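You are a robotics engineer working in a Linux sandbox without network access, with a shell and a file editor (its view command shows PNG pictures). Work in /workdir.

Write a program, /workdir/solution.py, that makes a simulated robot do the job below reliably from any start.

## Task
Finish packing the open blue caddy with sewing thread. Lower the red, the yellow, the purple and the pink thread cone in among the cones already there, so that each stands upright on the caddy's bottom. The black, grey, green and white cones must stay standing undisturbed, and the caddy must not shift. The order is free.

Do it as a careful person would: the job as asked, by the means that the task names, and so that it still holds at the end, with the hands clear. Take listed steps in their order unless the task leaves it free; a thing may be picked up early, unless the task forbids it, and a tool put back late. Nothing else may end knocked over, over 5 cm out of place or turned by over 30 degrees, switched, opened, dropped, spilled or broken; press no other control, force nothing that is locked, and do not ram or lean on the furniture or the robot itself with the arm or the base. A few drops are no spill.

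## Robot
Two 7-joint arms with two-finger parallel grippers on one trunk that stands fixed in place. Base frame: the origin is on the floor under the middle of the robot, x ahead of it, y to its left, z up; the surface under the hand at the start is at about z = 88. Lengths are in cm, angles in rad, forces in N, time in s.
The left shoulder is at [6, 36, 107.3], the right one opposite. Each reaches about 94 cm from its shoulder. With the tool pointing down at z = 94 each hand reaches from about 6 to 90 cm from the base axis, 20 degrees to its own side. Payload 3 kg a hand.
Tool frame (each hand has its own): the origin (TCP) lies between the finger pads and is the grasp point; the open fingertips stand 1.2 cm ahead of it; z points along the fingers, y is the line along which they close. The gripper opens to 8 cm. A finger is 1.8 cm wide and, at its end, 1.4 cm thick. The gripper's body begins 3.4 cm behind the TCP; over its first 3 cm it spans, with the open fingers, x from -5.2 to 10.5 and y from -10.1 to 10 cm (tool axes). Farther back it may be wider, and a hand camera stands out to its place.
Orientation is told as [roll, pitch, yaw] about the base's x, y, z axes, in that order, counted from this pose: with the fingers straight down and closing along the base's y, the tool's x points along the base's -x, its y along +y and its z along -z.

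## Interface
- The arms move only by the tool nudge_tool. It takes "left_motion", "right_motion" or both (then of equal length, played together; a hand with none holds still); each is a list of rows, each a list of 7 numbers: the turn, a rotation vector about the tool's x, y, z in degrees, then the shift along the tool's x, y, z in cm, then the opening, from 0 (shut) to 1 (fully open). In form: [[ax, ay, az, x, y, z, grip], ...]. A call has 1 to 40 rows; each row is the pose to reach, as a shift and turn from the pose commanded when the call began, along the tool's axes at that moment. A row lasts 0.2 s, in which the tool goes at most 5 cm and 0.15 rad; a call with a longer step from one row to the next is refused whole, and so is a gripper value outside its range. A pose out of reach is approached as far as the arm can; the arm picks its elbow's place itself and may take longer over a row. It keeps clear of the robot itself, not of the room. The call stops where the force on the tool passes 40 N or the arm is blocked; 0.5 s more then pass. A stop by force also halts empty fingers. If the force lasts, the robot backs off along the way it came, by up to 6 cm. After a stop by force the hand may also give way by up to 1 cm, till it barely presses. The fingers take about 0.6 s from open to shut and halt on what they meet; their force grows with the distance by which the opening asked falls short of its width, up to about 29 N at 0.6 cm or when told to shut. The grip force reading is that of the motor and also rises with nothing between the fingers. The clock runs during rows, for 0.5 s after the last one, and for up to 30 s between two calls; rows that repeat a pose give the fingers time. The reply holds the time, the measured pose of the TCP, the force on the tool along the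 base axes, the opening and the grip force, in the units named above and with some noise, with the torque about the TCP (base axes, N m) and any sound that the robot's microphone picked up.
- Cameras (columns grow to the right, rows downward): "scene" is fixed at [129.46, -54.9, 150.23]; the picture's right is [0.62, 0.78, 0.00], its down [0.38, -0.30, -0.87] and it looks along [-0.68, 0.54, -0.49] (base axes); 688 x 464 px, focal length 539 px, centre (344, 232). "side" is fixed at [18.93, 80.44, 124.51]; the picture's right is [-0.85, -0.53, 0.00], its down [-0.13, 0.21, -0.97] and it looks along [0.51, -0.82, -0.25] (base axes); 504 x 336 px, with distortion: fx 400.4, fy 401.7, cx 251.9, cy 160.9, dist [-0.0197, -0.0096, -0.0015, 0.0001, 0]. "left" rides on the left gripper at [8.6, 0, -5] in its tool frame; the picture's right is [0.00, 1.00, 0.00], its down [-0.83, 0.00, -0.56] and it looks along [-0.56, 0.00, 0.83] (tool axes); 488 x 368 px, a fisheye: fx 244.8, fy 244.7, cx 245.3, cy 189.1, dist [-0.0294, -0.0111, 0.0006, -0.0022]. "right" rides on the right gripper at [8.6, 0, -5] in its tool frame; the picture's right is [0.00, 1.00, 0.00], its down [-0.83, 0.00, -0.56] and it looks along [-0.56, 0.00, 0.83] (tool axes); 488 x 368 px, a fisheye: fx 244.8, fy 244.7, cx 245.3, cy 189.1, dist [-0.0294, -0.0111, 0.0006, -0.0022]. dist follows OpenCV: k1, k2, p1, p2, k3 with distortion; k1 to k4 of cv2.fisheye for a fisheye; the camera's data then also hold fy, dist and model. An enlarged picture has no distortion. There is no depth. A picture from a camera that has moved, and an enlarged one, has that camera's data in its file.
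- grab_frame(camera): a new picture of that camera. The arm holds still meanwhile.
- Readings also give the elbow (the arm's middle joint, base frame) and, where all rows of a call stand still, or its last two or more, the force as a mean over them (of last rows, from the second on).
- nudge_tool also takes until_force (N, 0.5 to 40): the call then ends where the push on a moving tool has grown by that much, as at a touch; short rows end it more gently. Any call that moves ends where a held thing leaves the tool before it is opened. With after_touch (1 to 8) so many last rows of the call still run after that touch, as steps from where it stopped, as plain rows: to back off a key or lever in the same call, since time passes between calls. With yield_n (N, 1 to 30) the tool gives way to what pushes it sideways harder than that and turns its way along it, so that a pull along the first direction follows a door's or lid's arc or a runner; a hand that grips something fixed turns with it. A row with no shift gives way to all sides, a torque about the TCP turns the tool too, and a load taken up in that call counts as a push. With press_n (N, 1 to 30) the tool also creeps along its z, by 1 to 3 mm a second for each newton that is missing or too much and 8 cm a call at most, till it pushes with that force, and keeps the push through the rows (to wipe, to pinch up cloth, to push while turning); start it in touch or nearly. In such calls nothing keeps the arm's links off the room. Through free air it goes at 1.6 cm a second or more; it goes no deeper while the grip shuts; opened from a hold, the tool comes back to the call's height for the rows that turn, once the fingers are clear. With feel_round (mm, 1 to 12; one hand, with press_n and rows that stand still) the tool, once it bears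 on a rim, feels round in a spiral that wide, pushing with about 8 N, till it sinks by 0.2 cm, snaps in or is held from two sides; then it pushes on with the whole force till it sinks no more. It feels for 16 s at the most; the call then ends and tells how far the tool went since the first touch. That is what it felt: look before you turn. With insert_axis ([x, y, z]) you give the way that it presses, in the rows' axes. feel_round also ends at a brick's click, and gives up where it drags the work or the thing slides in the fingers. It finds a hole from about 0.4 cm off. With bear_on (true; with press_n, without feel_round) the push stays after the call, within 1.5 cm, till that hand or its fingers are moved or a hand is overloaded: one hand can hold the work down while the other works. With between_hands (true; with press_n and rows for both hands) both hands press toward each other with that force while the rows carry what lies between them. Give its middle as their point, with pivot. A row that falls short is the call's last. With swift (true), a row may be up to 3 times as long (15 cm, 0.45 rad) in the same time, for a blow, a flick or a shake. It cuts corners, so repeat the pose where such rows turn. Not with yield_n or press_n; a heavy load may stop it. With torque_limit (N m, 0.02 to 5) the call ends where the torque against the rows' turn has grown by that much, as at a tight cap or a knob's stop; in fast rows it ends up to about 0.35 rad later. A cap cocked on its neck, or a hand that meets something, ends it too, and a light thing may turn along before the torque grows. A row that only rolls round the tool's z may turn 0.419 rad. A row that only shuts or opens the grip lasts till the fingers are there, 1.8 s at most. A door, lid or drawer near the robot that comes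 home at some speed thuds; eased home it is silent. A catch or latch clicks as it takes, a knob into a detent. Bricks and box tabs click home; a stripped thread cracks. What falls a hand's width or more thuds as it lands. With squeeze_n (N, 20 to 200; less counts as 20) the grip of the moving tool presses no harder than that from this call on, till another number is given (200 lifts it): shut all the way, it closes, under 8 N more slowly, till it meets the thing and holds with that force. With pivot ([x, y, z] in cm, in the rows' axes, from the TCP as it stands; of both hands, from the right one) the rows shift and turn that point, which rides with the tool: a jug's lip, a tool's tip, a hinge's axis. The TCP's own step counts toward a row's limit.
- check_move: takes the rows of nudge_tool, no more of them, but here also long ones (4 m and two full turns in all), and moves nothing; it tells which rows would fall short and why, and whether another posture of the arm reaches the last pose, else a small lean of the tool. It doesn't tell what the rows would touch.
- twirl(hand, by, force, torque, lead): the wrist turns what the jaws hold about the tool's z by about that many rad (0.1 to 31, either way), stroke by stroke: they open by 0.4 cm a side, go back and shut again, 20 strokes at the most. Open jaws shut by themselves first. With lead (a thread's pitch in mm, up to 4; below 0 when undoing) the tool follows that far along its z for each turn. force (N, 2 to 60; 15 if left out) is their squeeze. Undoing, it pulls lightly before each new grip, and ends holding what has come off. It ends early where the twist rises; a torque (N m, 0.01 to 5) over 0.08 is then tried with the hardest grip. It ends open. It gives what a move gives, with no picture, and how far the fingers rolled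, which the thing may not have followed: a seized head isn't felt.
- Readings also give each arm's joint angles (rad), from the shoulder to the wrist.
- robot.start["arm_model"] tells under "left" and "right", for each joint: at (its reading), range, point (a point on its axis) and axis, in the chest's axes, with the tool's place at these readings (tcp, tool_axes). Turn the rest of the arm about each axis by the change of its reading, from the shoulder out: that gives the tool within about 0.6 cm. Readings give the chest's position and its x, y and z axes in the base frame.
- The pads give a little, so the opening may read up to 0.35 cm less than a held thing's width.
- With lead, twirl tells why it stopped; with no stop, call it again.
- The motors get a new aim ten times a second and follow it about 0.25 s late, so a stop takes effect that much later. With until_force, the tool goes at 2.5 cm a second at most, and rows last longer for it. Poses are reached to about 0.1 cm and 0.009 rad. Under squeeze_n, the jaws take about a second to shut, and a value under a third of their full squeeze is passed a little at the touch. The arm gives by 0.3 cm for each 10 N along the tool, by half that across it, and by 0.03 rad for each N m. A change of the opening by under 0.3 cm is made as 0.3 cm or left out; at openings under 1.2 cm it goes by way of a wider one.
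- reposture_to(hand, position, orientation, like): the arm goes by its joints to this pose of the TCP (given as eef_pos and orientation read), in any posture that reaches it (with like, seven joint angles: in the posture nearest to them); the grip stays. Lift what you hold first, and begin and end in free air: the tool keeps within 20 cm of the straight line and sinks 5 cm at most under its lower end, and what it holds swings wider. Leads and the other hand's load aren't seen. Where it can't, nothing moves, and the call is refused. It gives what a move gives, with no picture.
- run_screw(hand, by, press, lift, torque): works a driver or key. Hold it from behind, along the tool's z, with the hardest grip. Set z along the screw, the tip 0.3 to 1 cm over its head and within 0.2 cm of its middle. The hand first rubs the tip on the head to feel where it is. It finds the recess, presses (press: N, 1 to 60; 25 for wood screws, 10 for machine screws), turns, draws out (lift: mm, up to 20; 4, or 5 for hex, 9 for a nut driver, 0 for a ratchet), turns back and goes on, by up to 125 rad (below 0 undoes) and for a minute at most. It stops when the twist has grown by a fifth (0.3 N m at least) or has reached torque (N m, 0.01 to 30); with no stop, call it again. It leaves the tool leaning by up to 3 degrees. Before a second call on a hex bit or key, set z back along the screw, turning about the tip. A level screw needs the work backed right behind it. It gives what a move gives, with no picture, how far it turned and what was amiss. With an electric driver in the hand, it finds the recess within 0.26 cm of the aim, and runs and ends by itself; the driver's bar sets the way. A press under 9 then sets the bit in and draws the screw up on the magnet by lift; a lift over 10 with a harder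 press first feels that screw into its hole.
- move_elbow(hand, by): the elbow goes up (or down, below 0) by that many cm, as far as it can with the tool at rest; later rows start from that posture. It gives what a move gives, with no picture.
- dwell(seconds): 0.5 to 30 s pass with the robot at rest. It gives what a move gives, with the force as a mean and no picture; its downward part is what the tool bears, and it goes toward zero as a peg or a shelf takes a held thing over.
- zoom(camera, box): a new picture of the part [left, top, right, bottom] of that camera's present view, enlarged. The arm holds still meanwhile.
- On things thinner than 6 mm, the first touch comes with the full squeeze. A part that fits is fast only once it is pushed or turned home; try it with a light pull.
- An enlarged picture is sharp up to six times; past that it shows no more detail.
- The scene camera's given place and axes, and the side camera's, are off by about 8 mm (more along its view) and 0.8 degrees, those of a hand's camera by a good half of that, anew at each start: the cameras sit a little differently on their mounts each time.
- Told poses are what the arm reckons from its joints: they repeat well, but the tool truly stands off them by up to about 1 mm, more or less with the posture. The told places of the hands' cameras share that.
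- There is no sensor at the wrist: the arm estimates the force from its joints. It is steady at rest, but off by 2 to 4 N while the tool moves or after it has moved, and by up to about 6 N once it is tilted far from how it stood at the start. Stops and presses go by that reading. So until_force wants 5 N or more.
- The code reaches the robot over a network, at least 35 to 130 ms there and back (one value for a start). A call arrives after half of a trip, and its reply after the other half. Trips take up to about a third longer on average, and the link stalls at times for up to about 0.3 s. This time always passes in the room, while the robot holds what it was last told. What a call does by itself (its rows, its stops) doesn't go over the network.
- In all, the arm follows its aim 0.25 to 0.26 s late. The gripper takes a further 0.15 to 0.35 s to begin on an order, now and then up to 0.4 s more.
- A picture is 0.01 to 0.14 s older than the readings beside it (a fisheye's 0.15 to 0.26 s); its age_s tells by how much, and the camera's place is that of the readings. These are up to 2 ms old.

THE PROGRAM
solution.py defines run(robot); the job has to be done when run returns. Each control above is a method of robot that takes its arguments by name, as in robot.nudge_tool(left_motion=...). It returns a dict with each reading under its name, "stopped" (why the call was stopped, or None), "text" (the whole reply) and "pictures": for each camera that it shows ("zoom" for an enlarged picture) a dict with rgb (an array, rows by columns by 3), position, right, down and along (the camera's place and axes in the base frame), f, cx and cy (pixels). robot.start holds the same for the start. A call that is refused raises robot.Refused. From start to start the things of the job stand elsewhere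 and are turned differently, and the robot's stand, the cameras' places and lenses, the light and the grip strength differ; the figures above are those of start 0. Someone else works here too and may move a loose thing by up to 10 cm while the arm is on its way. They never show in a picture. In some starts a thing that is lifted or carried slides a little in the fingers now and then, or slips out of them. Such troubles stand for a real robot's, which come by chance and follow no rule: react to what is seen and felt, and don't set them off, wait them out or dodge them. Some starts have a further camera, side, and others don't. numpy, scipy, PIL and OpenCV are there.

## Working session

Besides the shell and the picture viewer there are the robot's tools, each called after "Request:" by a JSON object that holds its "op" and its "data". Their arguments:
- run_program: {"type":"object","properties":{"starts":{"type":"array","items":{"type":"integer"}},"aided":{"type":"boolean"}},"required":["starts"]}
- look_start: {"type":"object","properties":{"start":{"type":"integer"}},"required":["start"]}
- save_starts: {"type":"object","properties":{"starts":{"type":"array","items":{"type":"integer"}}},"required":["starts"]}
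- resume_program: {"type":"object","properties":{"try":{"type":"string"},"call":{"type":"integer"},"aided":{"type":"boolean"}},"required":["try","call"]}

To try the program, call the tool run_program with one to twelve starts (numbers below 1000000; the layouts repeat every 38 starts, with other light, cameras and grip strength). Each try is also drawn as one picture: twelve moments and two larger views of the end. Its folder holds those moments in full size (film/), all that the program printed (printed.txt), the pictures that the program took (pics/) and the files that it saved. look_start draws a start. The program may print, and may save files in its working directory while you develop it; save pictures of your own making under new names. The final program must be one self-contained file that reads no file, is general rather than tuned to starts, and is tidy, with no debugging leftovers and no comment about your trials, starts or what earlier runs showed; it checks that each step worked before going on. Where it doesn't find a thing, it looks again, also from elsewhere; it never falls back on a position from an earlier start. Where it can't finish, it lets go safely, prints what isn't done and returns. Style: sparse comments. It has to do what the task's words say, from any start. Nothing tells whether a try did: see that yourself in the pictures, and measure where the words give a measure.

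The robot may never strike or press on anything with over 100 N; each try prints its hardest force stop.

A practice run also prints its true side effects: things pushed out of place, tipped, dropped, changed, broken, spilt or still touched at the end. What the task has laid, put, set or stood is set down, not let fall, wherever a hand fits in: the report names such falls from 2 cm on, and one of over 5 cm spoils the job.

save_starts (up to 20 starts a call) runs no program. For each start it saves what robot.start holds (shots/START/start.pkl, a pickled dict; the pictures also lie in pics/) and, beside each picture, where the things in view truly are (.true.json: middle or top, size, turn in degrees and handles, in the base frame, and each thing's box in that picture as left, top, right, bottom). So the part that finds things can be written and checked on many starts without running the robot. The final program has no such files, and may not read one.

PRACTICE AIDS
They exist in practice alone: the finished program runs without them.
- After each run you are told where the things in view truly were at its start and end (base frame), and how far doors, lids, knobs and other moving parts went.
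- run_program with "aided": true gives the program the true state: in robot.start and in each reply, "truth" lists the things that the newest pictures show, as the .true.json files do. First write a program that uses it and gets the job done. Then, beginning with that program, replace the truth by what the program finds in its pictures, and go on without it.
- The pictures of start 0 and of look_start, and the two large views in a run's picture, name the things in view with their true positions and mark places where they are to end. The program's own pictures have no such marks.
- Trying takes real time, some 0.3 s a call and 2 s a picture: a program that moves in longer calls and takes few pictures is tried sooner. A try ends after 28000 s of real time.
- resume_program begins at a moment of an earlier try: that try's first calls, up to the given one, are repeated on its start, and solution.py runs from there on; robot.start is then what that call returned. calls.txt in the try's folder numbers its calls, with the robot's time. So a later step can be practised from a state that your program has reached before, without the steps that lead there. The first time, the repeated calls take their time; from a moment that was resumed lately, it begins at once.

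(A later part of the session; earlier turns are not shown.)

```bash
cd /workdir; cat > summ.py <<'E'
import pickle,json,glob,os,sys
for s in sorted(int(x) for x in os.listdir('shots')):
    d=pickle.load(open(f'shots/{s}/start.pkl','rb'))
    th={}
    for f in glob.glob(f'shots/{s}/pics/*.true.json'):
        for t in json.load(open(f))['things']:
            th[(t['name'],tuple(t.get('centre',t.get('top'))))]=t
    print('==',s,list(d['pictures']),d['left_eef_pos'],d['right_eef_pos'],d['chest position'],d['pictures']['scene']['position'])
    for k,t in sorted(th.items()):
        if 'top' in t: continue
        if k[0]!='thread cone': print('   ',k[0],k[1],t.get('size'),t.get('yaw'),t.get('foot_top_z'))
    print('    cones',[ (k[1],t['size'][0],t['size'][2]) if t['size']!=[6,6,11.5] else k[1] for k,t in sorted(th.items()) if k[0]=='thread cone'])
E
python3 summ.py
```

```text
== 0 ['scene', 'right', 'left', 'side'] [50.15, 22.6, 111.66] [54.02, -30.71, 109.8] [-0.01, 0.0, 107.3] [129.46 -54.9  150.23]
    film sleeve (75.0, 45.0, 88.0) None None None
    laundry list pad (68.0, -48.0, 88.4) [13.0, 18.0, 0.9] -86.0 [88.0, 88.9]
    room caddy (62.5, -2.0, 93.0) [30.0, 22.0, 10.0] -90.0 [88.0, 98.0]
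    cones [(53.5, -39.8, 93.7), (55.4, 18.4, 93.7), (56.0, -12.5, 94.1), (56.0, 8.5, 94.1), (68.6, -31.7, 93.7), (69.0, -12.5, 94.1), (69.0, 8.5, 94.1), (90.9, 32.3, 93.7)]
== 1 ['scene', 'right', 'left', 'side'] [66.42, 19.9, 114.08] [62.29, -24.38, 117.37] [-0.02, -0.0, 107.31] [  45.98 -113.55  144.95]
    bag sealer timer dial (101.8, 30.0, 91.2) None None None
    film sleeve (80.0, 45.0, 88.0) None None None
    laundry list pad (73.0, -48.0, 88.4) [13.0, 18.0, 0.9] -86.0 [88.0, 88.9]
    room caddy (67.7, -2.0, 93.0) [30.0, 22.0, 10.0] -90.0 [88.0, 98.0]
    cones [(61.2, -12.5, 94.1), (61.2, 8.5, 94.1), (63.3, 28.8, 93.7), (72.6, -27.2, 93.7), (74.2, -12.5, 94.1), (74.2, 8.5, 94.1), (89.5, 20.0, 93.7), (96.3, -29.0, 93.7)]
== 2 ['scene', 'right', 'left', 'side'] [48.72, 32.3, 110.14] [58.71, -18.35, 113.76] [-0.0, -0.01, 107.28] [ 73.31 -56.31 165.08]
    film sleeve (75.0, 50.0, 88.0) None None None
    laundry list pad (68.0, -43.0, 88.4) [13.0, 18.0, 0.9] -86.0 [88.0, 88.9]
    room caddy (83.5, 3.0, 93.0) [30.0, 22.0, 10.0] -90.0 [88.0, 98.0]
    cones [(56.2, 23.7, 93.7), (57.9, -20.5, 93.7), (76.6, -17.6, 93.7), (77.0, -7.5, 94.1), (77.0, 13.5, 94.1), (89.1, 44.1, 93.7), (90.0, -7.5, 94.1), (90.0, 13.5, 94.1)]
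== 3 ['scene', 'right', 'left', 'side'] [64.52, 19.56, 118.37] [55.85, -33.14, 113.32] [-0.02, -0.0, 107.31] [ 84.93 -95.08 179.25]
    film sleeve (80.0, 45.0, 88.0) None None None
    laundry list pad (73.0, -48.0, 88.4) [13.0, 18.0, 0.9] -86.0 [88.0, 88.9]
    room caddy (80.0, -8.4, 93.0) [30.0, 22.0, 10.0] -90.0 [88.0, 98.0]
    cones [(64.4, -3.9, 93.7), (73.5, -18.9, 94.1), (73.5, 2.1, 94.1), (82.8, -30.7, 93.7), (86.5, -18.9, 94.1), (86.5, 2.1, 94.1), (86.8, 20.1, 93.7), (93.0, -32.1, 93.7)]
== 4 ['scene', 'right', 'left', 'side'] [54.73, 17.05, 111.15] [51.3, -27.54, 112.74] [-0.0, 0.0, 107.31] [ 99.88 133.5  184.76]
    film sleeve (75.0, 45.0, 88.0) None None None
    laundry list pad (68.0, -48.0, 88.4) [13.0, 18.0, 0.9] -86.0 [88.0, 88.9]
    room caddy (81.0, -2.0, 93.0) [30.0, 22.0, 10.0] -90.0 [88.0, 98.0]
    cones [(54.9, 11.1, 93.7), (59.1, -28.0, 93.7), (71.6, -36.2, 93.7), (74.5, -12.5, 94.1), (74.5, 8.5, 94.1), (86.2, 26.6, 93.7), (87.5, -12.5, 94.1), (87.5, 8.5, 94.1)]
== 5 ['scene', 'right', 'left', 'side'] [63.9, 25.87, 115.14] [58.72, -31.48, 117.96] [-0.01, -0.0, 107.31] [110.69 103.78 167.8 ]
    bag sealer arm (102.0, 40.7, 103.9) None None None
    bag sealer timer dial (96.8, 30.0, 91.2) None None None
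    film sleeve (75.0, 45.0, 88.0) None None None
    laundry list pad (68.0, -48.0, 88.4) [13.0, 18.0, 0.9] -86.0 [88.0, 88.9]
    room caddy (84.9, -2.0, 93.0) [30.0, 22.0, 10.0] -90.0 [88.0, 98.0]
    cones [(58.4, 39.2, 93.7), (60.8, -24.6, 93.7), (78.4, -12.5, 94.1), (78.4, 8.5, 94.1), (83.4, -48.7, 93.7), (91.2, 30.6, 93.7), (91.4, -12.5, 94.1), (91.4, 8.5, 94.1)]
== 6 ['scene', 'right', 'left', 'side'] [62.54, 19.5, 109.82] [59.13, -33.19, 112.2] [0.02, -0.01, 107.31] [ 82.38 -68.39 161.87]
    bag sealer timer dial (96.8, 30.0, 91.2) None None None
    film sleeve (75.0, 45.0, 88.0) None None None
    ink pad (74.0, -66.0, 88.6) [10.0, 7.0, 1.2] -90.0 [88.0, 89.2]
    laundry list pad (68.0, -48.0, 88.4) [13.0, 18.0, 0.9] -86.0 [88.0, 88.9]
    room caddy (75.0, -6.5, 93.0) [30.0, 22.0, 10.0] -90.0 [88.0, 98.0]
    cones [(61.2, 16.9, 93.7), (63.7, -34.0, 93.7), (68.5, -17.0, 94.1), (68.5, 4.0, 94.1), (79.8, -36.4, 93.7), (81.5, -17.0, 94.1), (81.5, 4.0, 94.1), (83.8, 27.3, 93.7)]
== 7 ['scene', 'right', 'left', 'side'] [58.64, 36.06, 114.49] [64.42, -18.18, 119.58] [0.01, -0.01, 107.3] [121.53 129.96 197.92]
    bag sealer timer dial (96.8, 35.0, 91.2) None None None
    film sleeve (75.0, 50.0, 88.0) None None None
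    laundry list pad (68.0, -43.0, 88.4) [13.0, 18.0, 0.9] -86.0 [88.0, 88.9]
    room caddy (83.9, 3.0, 93.0) [30.0, 22.0, 10.0] -90.0 [88.0, 98.0]
    cones [(74.5, -17.7, 93.7), (77.4, -7.5, 94.1), (77.4, 13.5, 94.1), (84.3, 23.3, 93.7), (88.1, -21.4, 93.7), (90.4, -7.5, 94.1), (90.4, 13.5, 94.1), (91.3, 38.7, 93.7)]
== 8 ['scene', 'right', 'left', 'side'] [56.84, 20.68, 113.96] [51.45, -22.98, 115.12] [0.02, 0.0, 107.29] [151.35  96.88 207.61]
    film sleeve (75.0, 40.0, 88.0) None None None
    laundry list pad (68.0, -53.0, 88.4) [13.0, 18.0, 0.9] -86.0 [88.0, 88.9]
    room caddy (75.0, -13.1, 93.0) [30.0, 22.0, 10.0] -90.0 [88.0, 98.0]
    cones [(53.6, -17.8, 93.7), (54.2, 31.4, 93.7), (61.4, 16.9, 93.7), (68.5, -23.6, 94.1), (68.5, -2.6, 94.1), (81.5, -23.6, 94.1), (81.5, -2.6, 94.1), (88.8, -49.8, 93.7)]
== 9 ['scene', 'right', 'left', 'side'] [53.34, 20.39, 118.43] [55.7, -15.79, 119.52] [-0.02, 0.01, 107.3] [151.16  76.91 210.34]
    laundry list pad (73.0, -43.0, 88.4) [13.0, 18.0, 0.9] -86.0 [88.0, 88.9]
    room caddy (72.7, 3.0, 93.0) [30.0, 22.0, 10.0] -90.0 [88.0, 98.0]
    cones [(65.1, 26.9, 93.7), (66.2, -7.5, 94.1), (66.2, 13.5, 94.1), (66.8, -18.6, 93.7), (79.2, -7.5, 94.1), (79.2, 13.5, 94.1), (80.3, 30.5, 93.7), (85.1, -18.9, 93.7)]
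== 10 ['scene', 'right', 'left', 'side'] [62.01, 24.25, 115.68] [51.24, -23.13, 115.59] [0.01, -0.01, 107.3] [  79.51 -103.88  195.74]
    bag sealer arm (102.0, 40.7, 103.9) None None None
    bag sealer timer dial (96.8, 30.0, 91.2) None None None
    film sleeve (75.0, 45.0, 88.0) None None None
    laundry list pad (68.0, -48.0, 88.4) [13.0, 18.0, 0.9] -86.0 [88.0, 88.9]
    room caddy (84.8, -2.0, 93.0) [30.0, 22.0, 10.0] -90.0 [88.0, 98.0]
    cones [(53.9, 28.5, 93.7), (78.3, -12.5, 94.1), (78.3, 8.5, 94.1), (82.2, -32.8, 93.7), (82.9, -46.3, 93.7), (91.0, 37.4, 93.7), (91.3, -12.5, 94.1), (91.3, 8.5, 94.1)]
== 11 ['scene', 'right', 'left', 'side'] [61.29, 29.93, 115.97] [54.76, -23.74, 119.07] [0.01, -0.01, 107.28] [120.88 -51.92 128.35]
    bag sealer arm (102.0, 35.7, 103.9) None None None
    bag sealer timer dial (96.8, 25.0, 91.2) None None None
    film sleeve (75.0, 40.0, 88.0) None None None
    laundry list pad (68.0, -53.0, 88.4) [13.0, 18.0, 0.9] -86.0 [88.0, 88.9]
    room caddy (78.8, -7.0, 93.0) [30.0, 22.0, 10.0] -90.0 [88.0, 98.0]
    cones [(56.1, -11.8, 93.7), (67.0, 21.2, 93.7), (70.8, -33.3, 93.7), (72.3, -17.5, 94.1), (72.3, 3.5, 94.1), (85.3, -17.5, 94.1), (85.3, 3.5, 94.1), (86.2, 16.2, 93.7)]
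== 12 ['scene', 'right', 'left', 'side'] [50.82, 19.58, 112.81] [60.33, -26.96, 115.73] [-0.0, -0.01, 107.29] [ 93.46 -65.93 153.96]
    film sleeve (75.0, 40.0, 88.0) None None None
    laundry list pad (68.0, -53.0, 88.4) [13.0, 18.0, 0.9] -86.0 [88.0, 88.9]
    room caddy (79.3, -7.0, 93.0) [30.0, 22.0, 10.0] -90.0 [88.0, 98.0]
    cones [(55.6, 15.8, 93.7), (59.9, -21.1, 93.7), (72.8, -17.5, 94.1), (72.8, 3.5, 94.1), (79.7, -26.9, 93.7), (85.8, -17.5, 94.1), (85.8, 3.5, 94.1), (90.4, 25.4, 93.7)]
== 13 ['scene', 'right', 'left', 'side'] [53.81, 18.66, 113.71] [53.86, -21.0, 115.81] [-0.0, -0.01, 107.31] [ 81.96 -65.52 164.45]
    laundry list pad (73.0, -48.0, 88.4) [13.0, 18.0, 0.9] -86.0 [88.0, 88.9]
    room caddy (80.0, -8.9, 93.0) [30.0, 22.0, 10.0] -90.0 [88.0, 98.0]
    cones [(59.9, -20.7, 93.7), (65.7, 38.1, 93.7), (73.5, -19.4, 94.1), (73.5, 1.6, 94.1), (82.8, -35.3, 93.7), (86.5, -19.4, 94.1), (86.5, 1.6, 94.1), (95.5, 30.3, 93.7)]
== 14 ['scene', 'right', 'left', 'side'] [56.38, 24.98, 114.67] [49.58, -25.38, 112.56] [-0.0, 0.0, 107.3] [ 51.96  82.28 160.1 ]
    film sleeve (75.0, 45.0, 88.0) None None None
    laundry list pad (68.0, -48.0, 88.4) [13.0, 18.0, 0.9] -86.0 [88.0, 88.9]
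    cones [(63.2, 22.0, 93.7), (77.2, -12.5, 94.1), (77.2, 8.5, 94.1), (78.1, -26.5, 93.7), (90.2, -12.5, 94.1), (90.2, 8.5, 94.1), (91.9, 44.1, 93.7), (92.8, -44.8, 93.7)]
== 15 ['scene', 'right', 'left', 'side'] [47.74, 22.06, 119.69] [46.4, -23.49, 115.36] [0.01, -0.02, 107.3] [128.54 107.5  215.34]
    laundry list pad (68.0, -48.0, 88.4) [13.0, 18.0, 0.9] -86.0 [88.0, 88.9]
    room caddy (64.4, -2.0, 93.0) [30.0, 22.0, 10.0] -90.0 [88.0, 98.0]
    cones [(57.9, -12.5, 94.1), (57.9, 8.5, 94.1), (59.3, 18.7, 93.7), (59.7, -27.8, 93.7), (70.9, -12.5, 94.1), (70.9, 8.5, 94.1), (89.6, 34.4, 93.7), (92.8, -20.2, 93.7)]
== 16 ['scene', 'right', 'left', 'side'] [59.55, 21.91, 113.69] [54.38, -28.73, 114.94] [-0.01, 0.02, 107.3] [  96.1  -106.31  187.41]
    bag sealer timer dial (96.8, 25.0, 91.2) None None None
    film sleeve (75.0, 40.0, 88.0) None None None
    laundry list pad (68.0, -53.0, 88.4) [13.0, 18.0, 0.9] -86.0 [88.0, 88.9]
    room caddy (82.6, -7.0, 93.0) [30.0, 22.0, 10.0] -90.0 [88.0, 98.0]
    cones [(62.6, -19.0, 93.7), (71.5, 17.0, 93.7), (76.1, -17.5, 94.1), (76.1, 3.5, 94.1), (84.9, -48.3, 93.7), (89.1, -17.5, 94.1), (89.1, 3.5, 94.1), (91.4, 28.9, 93.7)]
== 17 ['scene', 'right', 'left', 'side'] [51.84, 14.17, 113.24] [51.61, -22.78, 114.36] [0.02, 0.01, 107.31] [ 81.88 -82.55 160.33]
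    film sleeve (75.0, 40.0, 88.0) None None None
    laundry list pad (68.0, -53.0, 88.4) [13.0, 18.0, 0.9] -86.0 [88.0, 88.9]
    room caddy (75.0, -3.1, 93.0) [30.0, 22.0, 10.0] -90.0 [88.0, 98.0]
    cones [(58.8, 21.6, 93.7), (61.2, -25.8, 93.7), (68.5, -13.6, 94.1), (68.5, 7.4, 94.1), (81.5, -13.6, 94.1), (81.5, 7.4, 94.1), (82.7, -45.9, 93.7), (88.9, 22.4, 93.7)]
== 18 ['scene', 'right', 'left', 'side'] [64.07, 16.26, 114.9] [50.19, -27.12, 112.89] [0.01, -0.01, 107.31] [ 47.86 -52.19 193.  ]
    bag sealer arm (102.0, 35.7, 103.9) None None None
    bag sealer timer dial (96.8, 25.0, 91.2) None None None
    film sleeve (75.0, 40.0, 88.0) None None None
    laundry list pad (68.0, -53.0, 88.4) [13.0, 18.0, 0.9] -86.0 [88.0, 88.9]
    room caddy (75.0, -16.6, 93.0) [30.0, 22.0, 10.0] -90.0 [88.0, 98.0]
    cones [(58.7, 20.1, 93.7), (63.3, -40.3, 93.7), (68.5, -27.1, 94.1), (68.5, -6.1, 94.1), (81.5, -27.1, 94.1), (81.5, -6.1, 94.1), (88.7, 21.6, 93.7), (89.7, -56.5, 93.7)]
== 19 ['scene', 'right', 'left', 'side'] [52.49, 18.36, 112.45] [56.4, -31.61, 110.45] [-0.01, 0.0, 107.32] [ 183.61 -121.07  224.13]
    film sleeve (75.0, 45.0, 88.0) None None None
    ink pad (74.0, -66.0, 88.6) [10.0, 7.0, 1.2] -90.0 [88.0, 89.2]
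    laundry list pad (68.0, -48.0, 88.4) [13.0, 18.0, 0.9] -86.0 [88.0, 88.9]
    room caddy (65.5, -2.0, 93.0) [30.0, 22.0, 10.0] -90.0 [88.0, 98.0]
    cones [(52.7, -34.3, 93.7), (53.4, 18.9, 93.7), (57.9, 40.5, 93.7), (59.0, -12.5, 94.1), (59.0, 8.5, 94.1), (72.0, -12.5, 94.1), (72.0, 8.5, 94.1), (77.5, -27.6, 93.7)]
== 20 ['scene', 'right', 'left', 'side'] [47.5, 21.84, 109.74] [52.31, -19.16, 113.03] [0.0, 0.0, 107.3] [ 95.87  42.56 173.96]
    film sleeve (75.0, 45.0, 88.0) None None None
    laundry list pad (68.0, -48.0, 88.4) [13.0, 18.0, 0.9] -86.0 [88.0, 88.9]
    room caddy (69.3, -2.0, 93.0) [30.0, 22.0, 10.0] -90.0 [88.0, 98.0]
    cones [(55.9, 26.9, 93.7), (62.8, -12.5, 94.1), (62.8, 8.5, 94.1), (63.4, -28.3, 93.7), (72.8, -22.8, 93.7), (75.8, -12.5, 94.1), (75.8, 8.5, 94.1), (88.5, 27.1, 93.7)]
== 21 ['scene', 'right', 'left', 'side'] [50.07, 14.86, 112.47] [50.95, -25.98, 118.21] [0.01, -0.01, 107.3] [ 147.49 -120.52  186.58]
    film sleeve (75.0, 40.0, 88.0) None None None
    laundry list pad (68.0, -53.0, 88.4) [13.0, 18.0, 0.9] -86.0 [88.0, 88.9]
    room caddy (82.0, -7.0, 93.0) [30.0, 22.0, 10.0] -90.0 [88.0, 98.0]
    cones [(58.9, 10.0, 93.7), (75.5, -17.5, 94.1), (75.5, 3.5, 94.1), (83.8, -40.7, 93.7), (84.6, 15.9, 93.7), (87.8, -31.3, 93.7), (88.5, -17.5, 94.1), (88.5, 3.5, 94.1)]
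== 22 ['scene', 'right', 'left', 'side'] [52.08, 28.48, 113.85] [54.84, -15.77, 117.53] [-0.0, -0.01, 107.28] [ 77.28  78.28 156.32]
    film sleeve (75.0, 50.0, 88.0) None None None
    laundry list pad (68.0, -43.0, 88.4) [13.0, 18.0, 0.9] -86.0 [88.0, 88.9]
    room caddy (68.1, 3.0, 93.0) [30.0, 22.0, 10.0] -90.0 [88.0, 98.0]
    cones [(54.6, 30.4, 93.7), (58.8, -19.0, 93.7), (61.6, -7.5, 94.1), (61.6, 13.5, 94.1), (69.1, -25.1, 93.7), (74.6, -7.5, 94.1), (74.6, 13.5, 94.1), (90.3, 34.2, 93.7)]
== 23 ['scene', 'right', 'left', 'side'] [57.43, 20.32, 119.93] [58.1, -36.57, 118.27] [-0.01, 0.0, 107.27] [112.6  -98.13 170.42]
    film sleeve (75.0, 45.0, 88.0) None None None
    ink pad (74.0, -66.0, 88.6) [10.0, 7.0, 1.2] -90.0 [88.0, 89.2]
    laundry list pad (68.0, -48.0, 88.4) [13.0, 18.0, 0.9] -86.0 [88.0, 88.9]
    room caddy (75.0, -9.4, 93.0) [30.0, 22.0, 10.0] -90.0 [88.0, 98.0]
    cones [(56.4, -16.3, 93.7), (68.5, -19.9, 94.1), (68.5, 1.1, 94.1), (70.2, 17.0, 93.7), (70.4, 26.8, 93.7), (81.5, -19.9, 94.1), (81.5, 1.1, 94.1), (87.4, -40.5, 93.7)]
== 24 ['scene', 'right', 'left', 'side'] [52.41, 19.48, 114.88] [51.64, -33.73, 114.35] [-0.01, -0.0, 107.3] [ 70.66  95.07 162.39]
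    film sleeve (75.0, 40.0, 88.0) None None None
    laundry list pad (68.0, -53.0, 88.4) [13.0, 18.0, 0.9] -86.0 [88.0, 88.9]
    room caddy (78.7, -7.0, 93.0) [30.0, 22.0, 10.0] -90.0 [88.0, 98.0]
    cones [(53.5, 14.0, 93.7), (56.9, -33.0, 93.7), (72.2, -17.5, 94.1), (72.2, 3.5, 94.1), (75.6, -31.5, 93.7), (75.7, 13.6, 93.7), (85.2, -17.5, 94.1), (85.2, 3.5, 94.1)]
== 25 ['scene', 'right', 'left', 'side'] [50.48, 16.06, 117.58] [54.72, -20.08, 111.51] [-0.01, 0.0, 107.29] [ 74.44 -50.81 172.47]
    laundry list pad (73.0, -48.0, 88.4) [13.0, 18.0, 0.9] -86.0 [88.0, 88.9]
    room caddy (83.3, -2.0, 93.0) [30.0, 22.0, 10.0] -90.0 [88.0, 98.0]
    cones [(58.9, 25.3, 93.7), (64.9, -27.5, 93.7), (69.3, 25.3, 93.7), (76.8, -12.5, 94.1), (76.8, 8.5, 94.1), (81.8, -23.3, 93.7), (89.8, -12.5, 94.1), (89.8, 8.5, 94.1)]
== 26 ['scene', 'right', 'left', 'side'] [54.8, 24.64, 110.69] [50.16, -20.26, 111.14] [-0.01, -0.0, 107.31] [ 84.1   72.62 206.45]
    film sleeve (75.0, 45.0, 88.0) None None None
    laundry list pad (68.0, -48.0, 88.4) [13.0, 18.0, 0.9] -86.0 [88.0, 88.9]
    room caddy (67.1, -2.0, 93.0) [30.0, 22.0, 10.0] -90.0 [88.0, 98.0]
    cones [(55.4, 44.9, 93.7), (60.6, -12.5, 94.1), (60.6, 8.5, 94.1), (61.5, -28.1, 93.7), (67.9, 21.5, 93.7), (71.4, -33.3, 93.7), (73.6, -12.5, 94.1), (73.6, 8.5, 94.1)]
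== 27 ['scene', 'right', 'left', 'side'] [36.9, 64.4, 115.27] [59.48, -23.17, 115.4] [0.01, 0.0, 107.31] [ 23.48  57.66 188.2 ]
    laundry list pad (73.0, -48.0, 88.4) [13.0, 18.0, 0.9] -86.0 [88.0, 88.9]
    room caddy (83.0, -2.0, 93.0) [30.0, 22.0, 10.0] -90.0 [88.0, 98.0]
    cones [(59.2, -20.7, 93.7), (76.5, -12.5, 94.1), (76.5, 8.5, 94.1), (83.3, -32.8, 93.7), (84.0, 21.1, 93.7), (89.5, -12.5, 94.1), (89.5, 8.5, 94.1), (94.2, 32.7, 93.7)]
== 28 ['scene', 'right', 'left', 'side'] [62.34, 31.09, 116.06] [46.47, -23.57, 119.08] [-0.01, 0.02, 107.3] [118.79 -72.46 197.52]
    bag sealer arm (102.0, 45.7, 103.9) None None None
    bag sealer timer dial (96.8, 35.0, 91.2) None None None
    film sleeve (75.0, 50.0, 88.0) None None None
    laundry list pad (68.0, -43.0, 88.4) [13.0, 18.0, 0.9] -86.0 [88.0, 88.9]
    room caddy (81.8, 3.0, 93.0) [30.0, 22.0, 10.0] -90.0 [88.0, 98.0]
    cones [(74.8, 26.0, 93.7), (75.3, -7.5, 94.1), (75.3, 13.5, 94.1), (85.9, 30.6, 93.7), (86.3, -24.4, 93.7), (88.3, -7.5, 94.1), (88.3, 13.5, 94.1), (98.3, -39.1, 93.7)]
== 29 ['scene', 'right', 'left', 'side'] [62.93, 12.52, 114.27] [43.22, -32.42, 114.75] [0.0, 0.0, 107.3] [  56.33 -129.03  223.63]
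    bag sealer timer dial (96.8, 25.0, 91.2) None None None
    film sleeve (75.0, 40.0, 88.0) None None None
    laundry list pad (68.0, -53.0, 88.4) [13.0, 18.0, 0.9] -86.0 [88.0, 88.9]
    room caddy (75.0, -13.9, 93.0) [30.0, 22.0, 10.0] -90.0 [88.0, 98.0]
    cones [(55.9, 16.0, 93.7), (68.5, -24.4, 94.1), (68.5, -3.4, 94.1), (73.4, -40.8, 93.7), (75.8, 23.7, 93.7), (81.5, -24.4, 94.1), (81.5, -3.4, 94.1), (89.5, -49.3, 93.7)]
== 30 ['scene', 'right', 'left', 'side'] [51.52, 14.51, 115.66] [51.73, -24.34, 117.61] [0.0, -0.02, 107.31] [ 29.56  82.15 180.97]
    laundry list pad (68.0, -48.0, 88.4) [13.0, 18.0, 0.9] -86.0 [88.0, 88.9]
    room caddy (81.2, -2.0, 93.0) [30.0, 22.0, 10.0] -90.0 [88.0, 98.0]
    cones [(60.2, 21.1, 93.7), (74.7, -12.5, 94.1), (74.7, 8.5, 94.1), (76.3, 27.1, 93.7), (83.6, -36.9, 93.7), (84.5, -49.5, 93.7), (87.7, -12.5, 94.1), (87.7, 8.5, 94.1)]
== 31 ['scene', 'right', 'left', 'side'] [64.01, 22.6, 119.57] [61.29, -30.65, 110.41] [0.01, -0.01, 107.3] [124.26 -86.4  174.85]
    film sleeve (80.0, 45.0, 88.0) None None None
    laundry list pad (73.0, -48.0, 88.4) [13.0, 18.0, 0.9] -86.0 [88.0, 88.9]
    room caddy (84.9, -2.0, 93.0) [30.0, 22.0, 10.0] -90.0 [88.0, 98.0]
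    cones [(62.5, 7.6, 93.7), (65.8, -8.1, 93.7), (78.4, -12.5, 94.1), (78.4, 8.5, 94.1), (85.7, -29.7, 93.7), (91.4, -12.5, 94.1), (91.4, 8.5, 94.1), (94.5, 35.4, 93.7)]
== 32 ['scene', 'right', 'left', 'side'] [55.42, 18.13, 116.95] [45.56, -28.35, 113.2] [-0.0, -0.03, 107.29] [110.95  60.35 145.87]
    laundry list pad (73.0, -48.0, 88.4) [13.0, 18.0, 0.9] -86.0 [88.0, 88.9]
    cones [(61.2, 8.4, 93.7), (74.5, -30.5, 93.7), (83.6, -12.5, 94.1), (83.6, 8.5, 94.1), (92.1, 25.6, 93.7), (93.1, -26.7, 93.7), (96.6, -12.5, 94.1), (96.6, 8.5, 94.1)]
== 33 ['scene', 'right', 'left', 'side'] [49.03, 16.03, 113.27] [59.98, -27.66, 115.3] [0.01, -0.01, 107.28] [ 63.61  95.39 188.18]
    laundry list pad (68.0, -48.0, 88.4) [13.0, 18.0, 0.9] -86.0 [88.0, 88.9]
    room caddy (75.0, -6.1, 93.0) [30.0, 22.0, 10.0] -90.0 [88.0, 98.0]
    cones [(54.4, 11.9, 93.7), (68.5, -16.6, 94.1), (68.5, 4.4, 94.1), (80.2, -32.6, 93.7), (81.5, -16.6, 94.1), (81.5, 4.4, 94.1), (89.0, -46.9, 93.7), (91.7, 31.1, 93.7)]
== 34 ['scene', 'right', 'left', 'side'] [63.31, 27.83, 112.05] [50.21, -17.78, 111.69] [-0.01, 0.0, 107.29] [108.88  62.11 162.76]
    bag sealer arm (102.0, 40.7, 103.9) None None None
    bag sealer timer dial (96.8, 30.0, 91.2) None None None
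    film sleeve (75.0, 45.0, 88.0) None None None
    laundry list pad (68.0, -48.0, 88.4) [13.0, 18.0, 0.9] -86.0 [88.0, 88.9]
    room caddy (67.4, -2.0, 93.0) [30.0, 22.0, 10.0] -90.0 [88.0, 98.0]
    cones [(54.9, 24.1, 93.7), (60.9, -12.5, 94.1), (60.9, 8.5, 94.1), (63.6, -35.5, 93.7), (73.9, -12.5, 94.1), (73.9, 8.5, 94.1), (89.1, 40.3, 93.7), (90.0, -18.9, 93.7)]
== 35 ['scene', 'right', 'left', 'side'] [50.52, 21.9, 113.4] [57.71, -28.0, 119.33] [-0.0, 0.0, 107.31] [168.15 -41.24 177.85]
    film sleeve (75.0, 45.0, 88.0) None None None
    laundry list pad (68.0, -48.0, 88.4) [13.0, 18.0, 0.9] -86.0 [88.0, 88.9]
    cones [(59.4, 23.6, 93.7), (61.3, -9.4, 93.7), (77.9, -12.5, 94.1), (77.9, 8.5, 94.1), (89.9, -43.6, 93.7), (90.8, 33.5, 93.7), (90.9, -12.5, 94.1), (90.9, 8.5, 94.1)]
== 36 ['scene', 'right', 'left', 'side'] [60.69, 25.19, 115.67] [53.07, -21.44, 118.02] [-0.0, 0.02, 107.3] [132.75  72.77 187.5 ]
    bag sealer timer dial (96.8, 30.0, 91.2) None None None
    film sleeve (75.0, 45.0, 88.0) None None None
    laundry list pad (68.0, -48.0, 88.4) [13.0, 18.0, 0.9] -86.0 [88.0, 88.9]
    room caddy (66.2, -2.0, 93.0) [30.0, 22.0, 10.0] -90.0 [88.0, 98.0]
    cones [(53.2, -26.9, 93.7), (54.5, 25.5, 93.7), (59.7, -12.5, 94.1), (59.7, 8.5, 94.1), (72.7, -12.5, 94.1), (72.7, 8.5, 94.1), (86.2, -33.1, 93.7), (90.5, 37.3, 93.7)]
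== 37 ['scene', 'right', 'left', 'side'] [49.83, 26.14, 112.95] [49.16, -17.45, 112.74] [-0.0, 0.01, 107.29] [138.83  17.67 149.75]
    film sleeve (75.0, 45.0, 88.0) None None None
    laundry list pad (68.0, -48.0, 88.4) [13.0, 18.0, 0.9] -86.0 [88.0, 88.9]
    room caddy (63.8, -2.0, 93.0) [30.0, 22.0, 10.0] -90.0 [88.0, 98.0]
    cones [(55.8, 41.4, 93.7), (57.3, -12.5, 94.1), (57.3, 8.5, 94.1), (64.3, -30.1, 93.7), (70.3, -12.5, 94.1), (70.3, 8.5, 94.1), (76.5, -23.2, 93.7), (86.3, 24.5, 93.7)]
== 38 ['scene', 'right', 'left', 'side'] [63.12, 25.86, 115.85] [47.88, -25.83, 116.66] [0.0, -0.01, 107.3] [ 25.03  73.02 150.29]
    bag sealer arm (102.0, 40.7, 103.9) None None None
    bag sealer timer dial (96.8, 30.0, 91.2) None None None
    film sleeve (75.0, 45.0, 88.0) None None None
    laundry list pad (68.0, -48.0, 88.4) [13.0, 18.0, 0.9] -86.0 [88.0, 88.9]
    room caddy (62.5, -2.0, 93.0) [30.0, 22.0, 10.0] -90.0 [88.0, 98.0]
    cones [(53.5, -39.8, 93.7), (55.4, 18.4, 93.7), (56.0, -12.5, 94.1), (56.0, 8.5, 94.1), (68.6, -31.7, 93.7), (69.0, -12.5, 94.1), (69.0, 8.5, 94.1), (90.9, 32.3, 93.7)]
== 39 ['scene', 'right', 'left', 'side'] [60.01, 19.42, 118.24] [55.86, -21.27, 112.17] [0.01, 0.01, 107.3] [ 65.75 -74.84 150.25]
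    film sleeve (80.0, 45.0, 88.0) None None None
    laundry list pad (73.0, -48.0, 88.4) [13.0, 18.0, 0.9] -86.0 [88.0, 88.9]
    room caddy (67.7, -2.0, 93.0) [30.0, 22.0, 10.0] -90.0 [88.0, 98.0]
    cones [(61.2, -12.5, 94.1), (61.2, 8.5, 94.1), (63.3, 28.8, 93.7), (72.6, -27.2, 93.7), (74.2, -12.5, 94.1), (74.2, 8.5, 94.1), (89.5, 20.0, 93.7), (96.3, -29.0, 93.7)]
```

```bash
cd /workdir; mkdir -p v; cat > mont.py <<'E'
import sys,cv2,numpy as np
def mont(files,cols,out,w=None,labels=None):
    ims=[cv2.imread(f) if isinstance(f,str) else f for f in files]
    if w is None: w=ims[0].shape[1]
    h=int(ims[0].shape[0]*w/ims[0].shape[1])
    ims=[cv2.resize(i,(w,h),interpolation=cv2.INTER_AREA if w<i.shape[1] else cv2.INTER_CUBIC) for i in ims]
    if labels:
        for i,l in zip(ims,labels): cv2.putText(i,str(l),(5,20),0,0.6,(0,255,255),2)
    while len(ims)%cols: ims.append(np.zeros_like(ims[0]))
    cv2.imwrite(out,np.vstack([np.hstack(ims[i:i+cols]) for i in range(0,len(ims),cols)]))
E
python3 -c "
from mont import *
for k in range(4):
    r=range(k*9,k*9+9)
    mont([f'shots/{s}/pics/000_scene.png' for s in r],3,f'v/sc{k}.png',640,list(r))
"
```

```text
(no output)
```

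View /workdir/v/sc0.png

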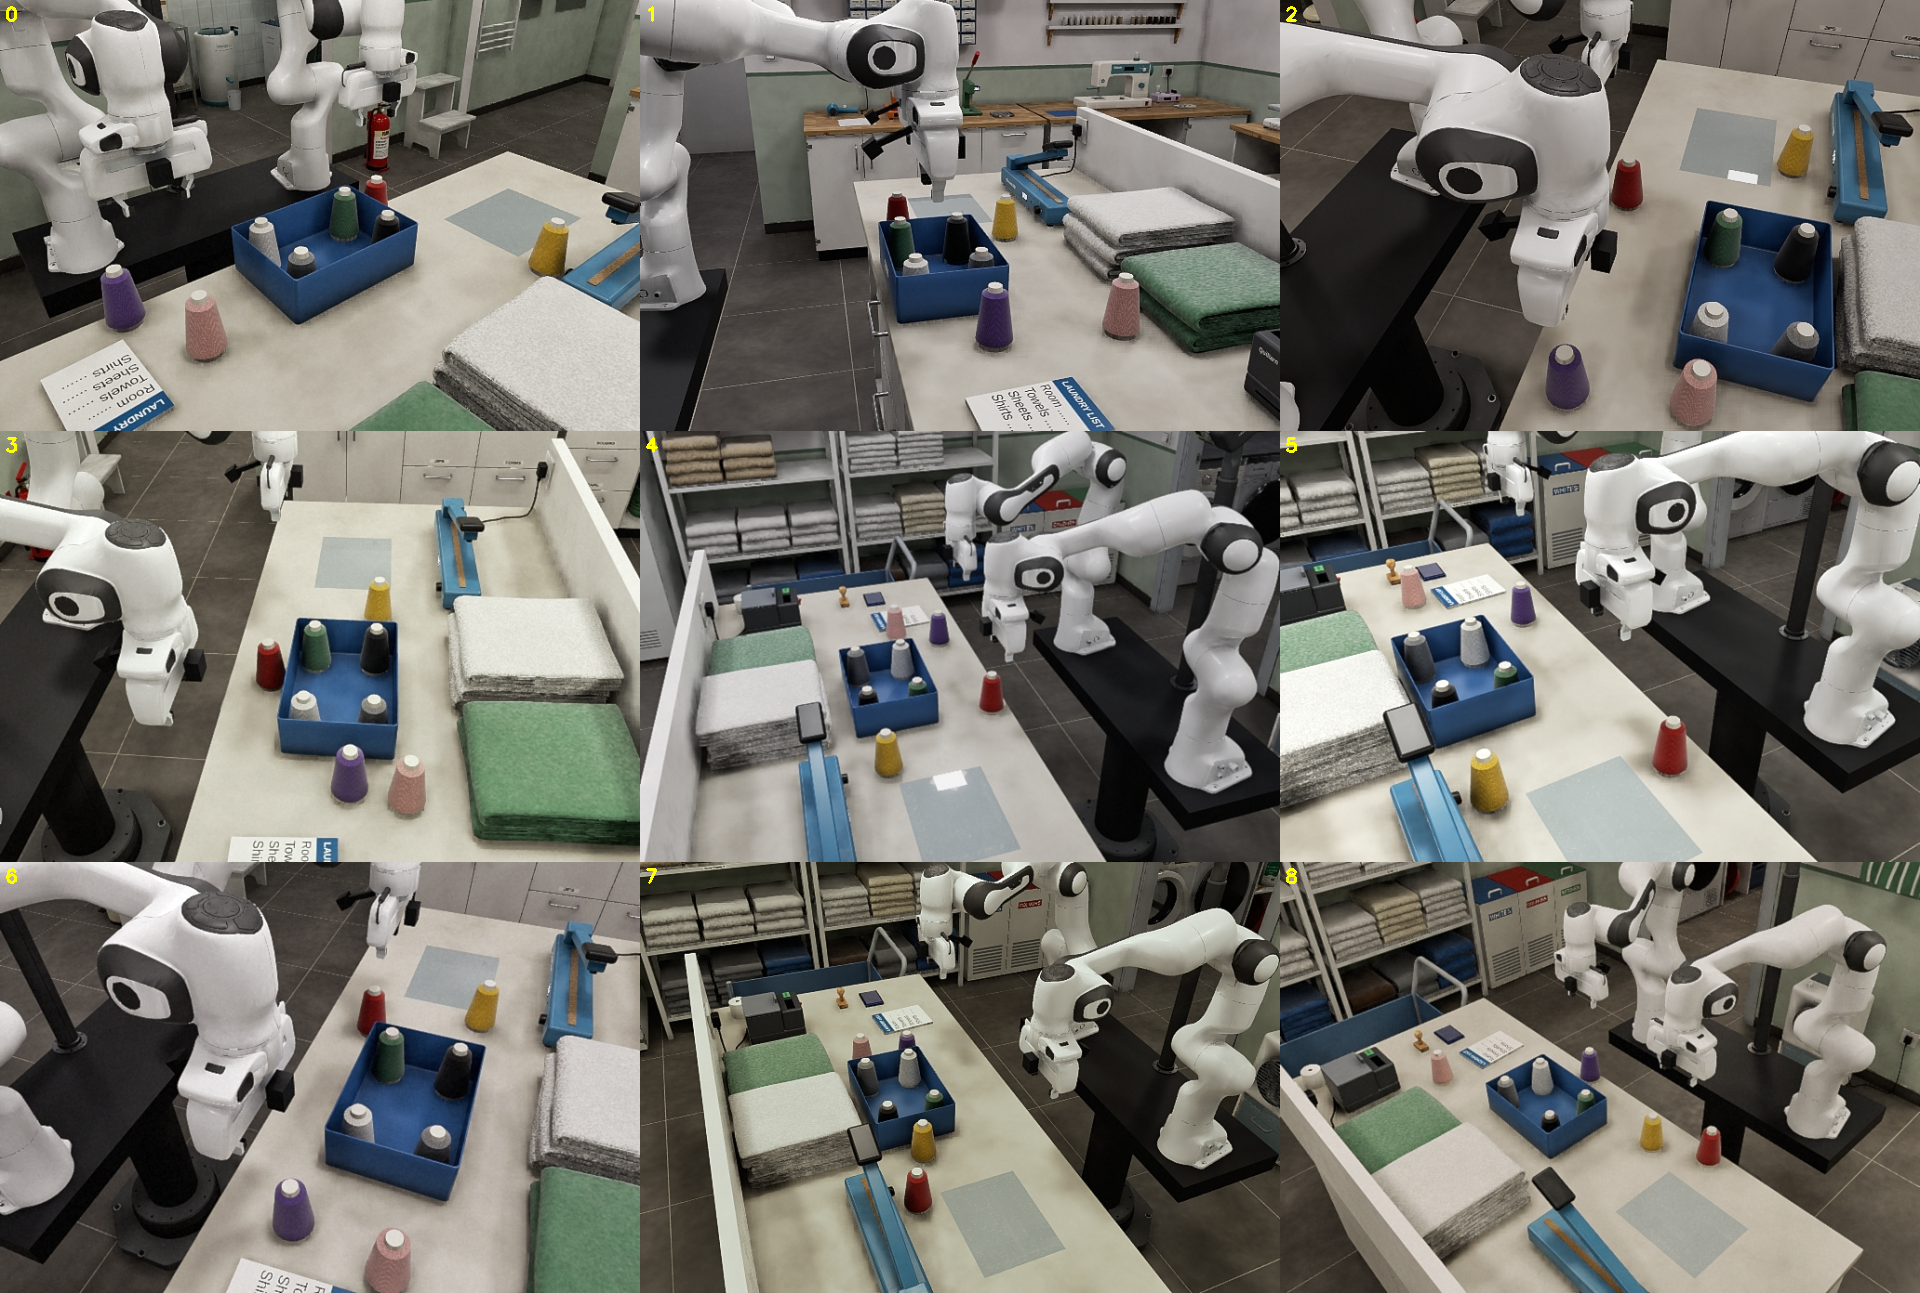

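View /workdir/v/sc3.png

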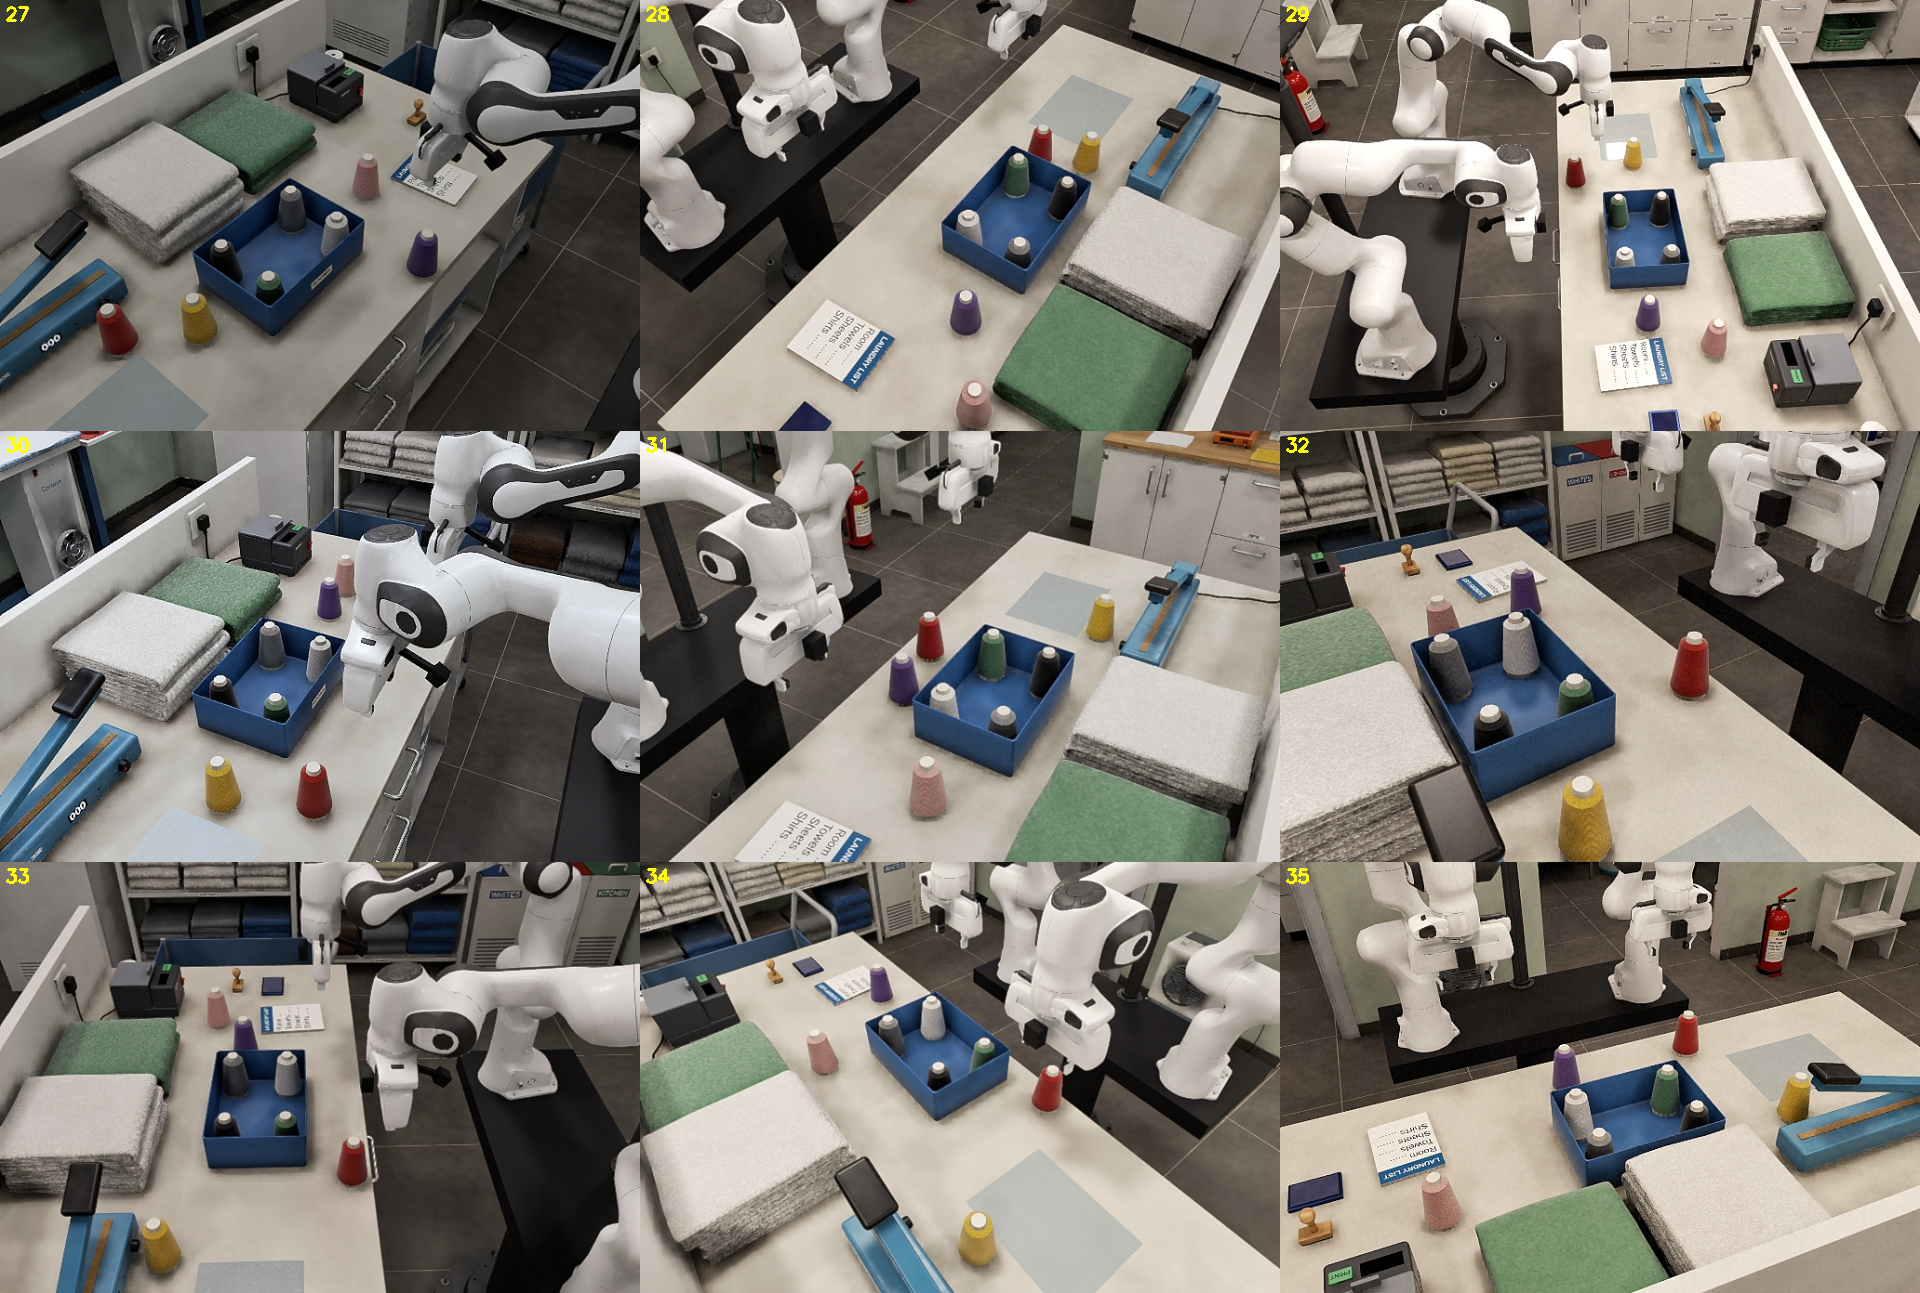

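```bash
cd /workdir; python3 -c "
from mont import *
r=[0,1,2,3,4,5]
mont([f'shots/{s}/pics/000_{c}.png' for s in r for c in ('right','left')],4,f'v/h.png',488,[s for s in r for c in 'ab'])
im=cv2.imread('shots/32/pics/000_scene.png')
cv2.imwrite('v/z.png',cv2.resize(im[140:464,100:500],None,fx=3,fy=3,interpolation=cv2.INTER_CUBIC))
import pickle
for s in range(40):
    d=pickle.load(open(f'shots/{s}/start.pkl','rb'))
    print(s,[(c,p['rgb'].shape[:2],p['f'],p.get('model')) for c,p in d['pictures'].items()], d['left_orientation'],d['right_orientation'])
" | head -12
```

```text
0 [('scene', (464, 688), 538.8, None), ('right', (368, 488), 244.8, 'fisheye'), ('left', (368, 488), 244.8, 'fisheye'), ('side', (336, 504), 400.4, 'radial')] [0.0, 0.001, -0.003] [0.0, 0.0, 0.0]
1 [('scene', (464, 688), 637.4, None), ('right', (368, 488), 244.8, 'fisheye'), ('left', (368, 488), 244.8, 'fisheye'), ('side', (336, 504), 457.4, 'radial')] [0.0, 0.0, -0.002] [0.0, 0.002, -0.002]
2 [('scene', (464, 688), 579.8, None), ('right', (368, 488), 244.8, 'fisheye'), ('left', (368, 488), 244.8, 'fisheye'), ('side', (336, 504), 410.6, 'radial')] [0.0, 0.0, -0.002] [0.0, 0.0, 0.0]
3 [('scene', (464, 688), 637.4, None), ('right', (368, 488), 244.8, 'fisheye'), ('left', (368, 488), 244.8, 'fisheye'), ('side', (336, 504), 457.4, 'radial')] [0.001, 0.0, -0.004] [0.0, 0.0, 0.0]
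4 [('scene', (464, 688), 637.4, None), ('right', (368, 488), 244.8, 'fisheye'), ('left', (368, 488), 244.8, 'fisheye'), ('side', (336, 504), 457.4, 'radial')] [0.0, 0.0, -0.002] [0.0, 0.002, 0.0]
5 [('scene', (464, 688), 637.4, None), ('right', (368, 488), 244.8, 'fisheye'), ('left', (368, 488), 244.8, 'fisheye'), ('side', (336, 504), 457.4, 'radial')] [0.0, 0.0, 0.0] [0.0, 0.002, 0.0]
6 [('scene', (464, 688), 531.8, None), ('right', (368, 488), 244.8, 'fisheye'), ('left', (368, 488), 244.8, 'fisheye'), ('side', (336, 504), 457.4, 'radial')] [0.0, 0.0, 0.0] [0.0, 0.0, -0.002]
7 [('scene', (464, 688), 637.4, None), ('right', (368, 488), 244.8, 'fisheye'), ('left', (368, 488), 244.8, 'fisheye'), ('side', (336, 504), 417.4, 'radial')] [0.0, 0.0, 0.0] [0.0, 0.0, 0.0]
8 [('scene', (464, 688), 637.4, None), ('right', (368, 488), 244.8, 'fisheye'), ('left', (368, 488), 244.8, 'fisheye'), ('side', (336, 504), 384.8, 'radial')] [-0.002, 0.002, -0.002] [0.0, -0.002, -0.002]
9 [('scene', (464, 688), 637.4, None), ('right', (368, 488), 244.8, 'fisheye'), ('left', (368, 488), 244.8, 'fisheye'), ('side', (336, 504), 457.4, 'radial')] [0.0, 0.0, 0.0] [0.0, 0.0, -0.002]
10 [('scene', (464, 688), 637.4, None), ('right', (368, 488), 244.8, 'fisheye'), ('left', (368, 488), 244.8, 'fisheye'), ('side', (336, 504), 450.3, 'radial')] [0.0, 0.002, 0.0] [0.0, 0.0, -0.002]
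11 [('scene', (464, 688), 609.9, None), ('right', (368, 488), 244.8, 'fisheye'), ('left', (368, 488), 244.8, 'fisheye'), ('side', (336, 504), 457.4, 'radial')] [0.0, 0.0, -0.002] [0.0, -0.002, -0.002]
```

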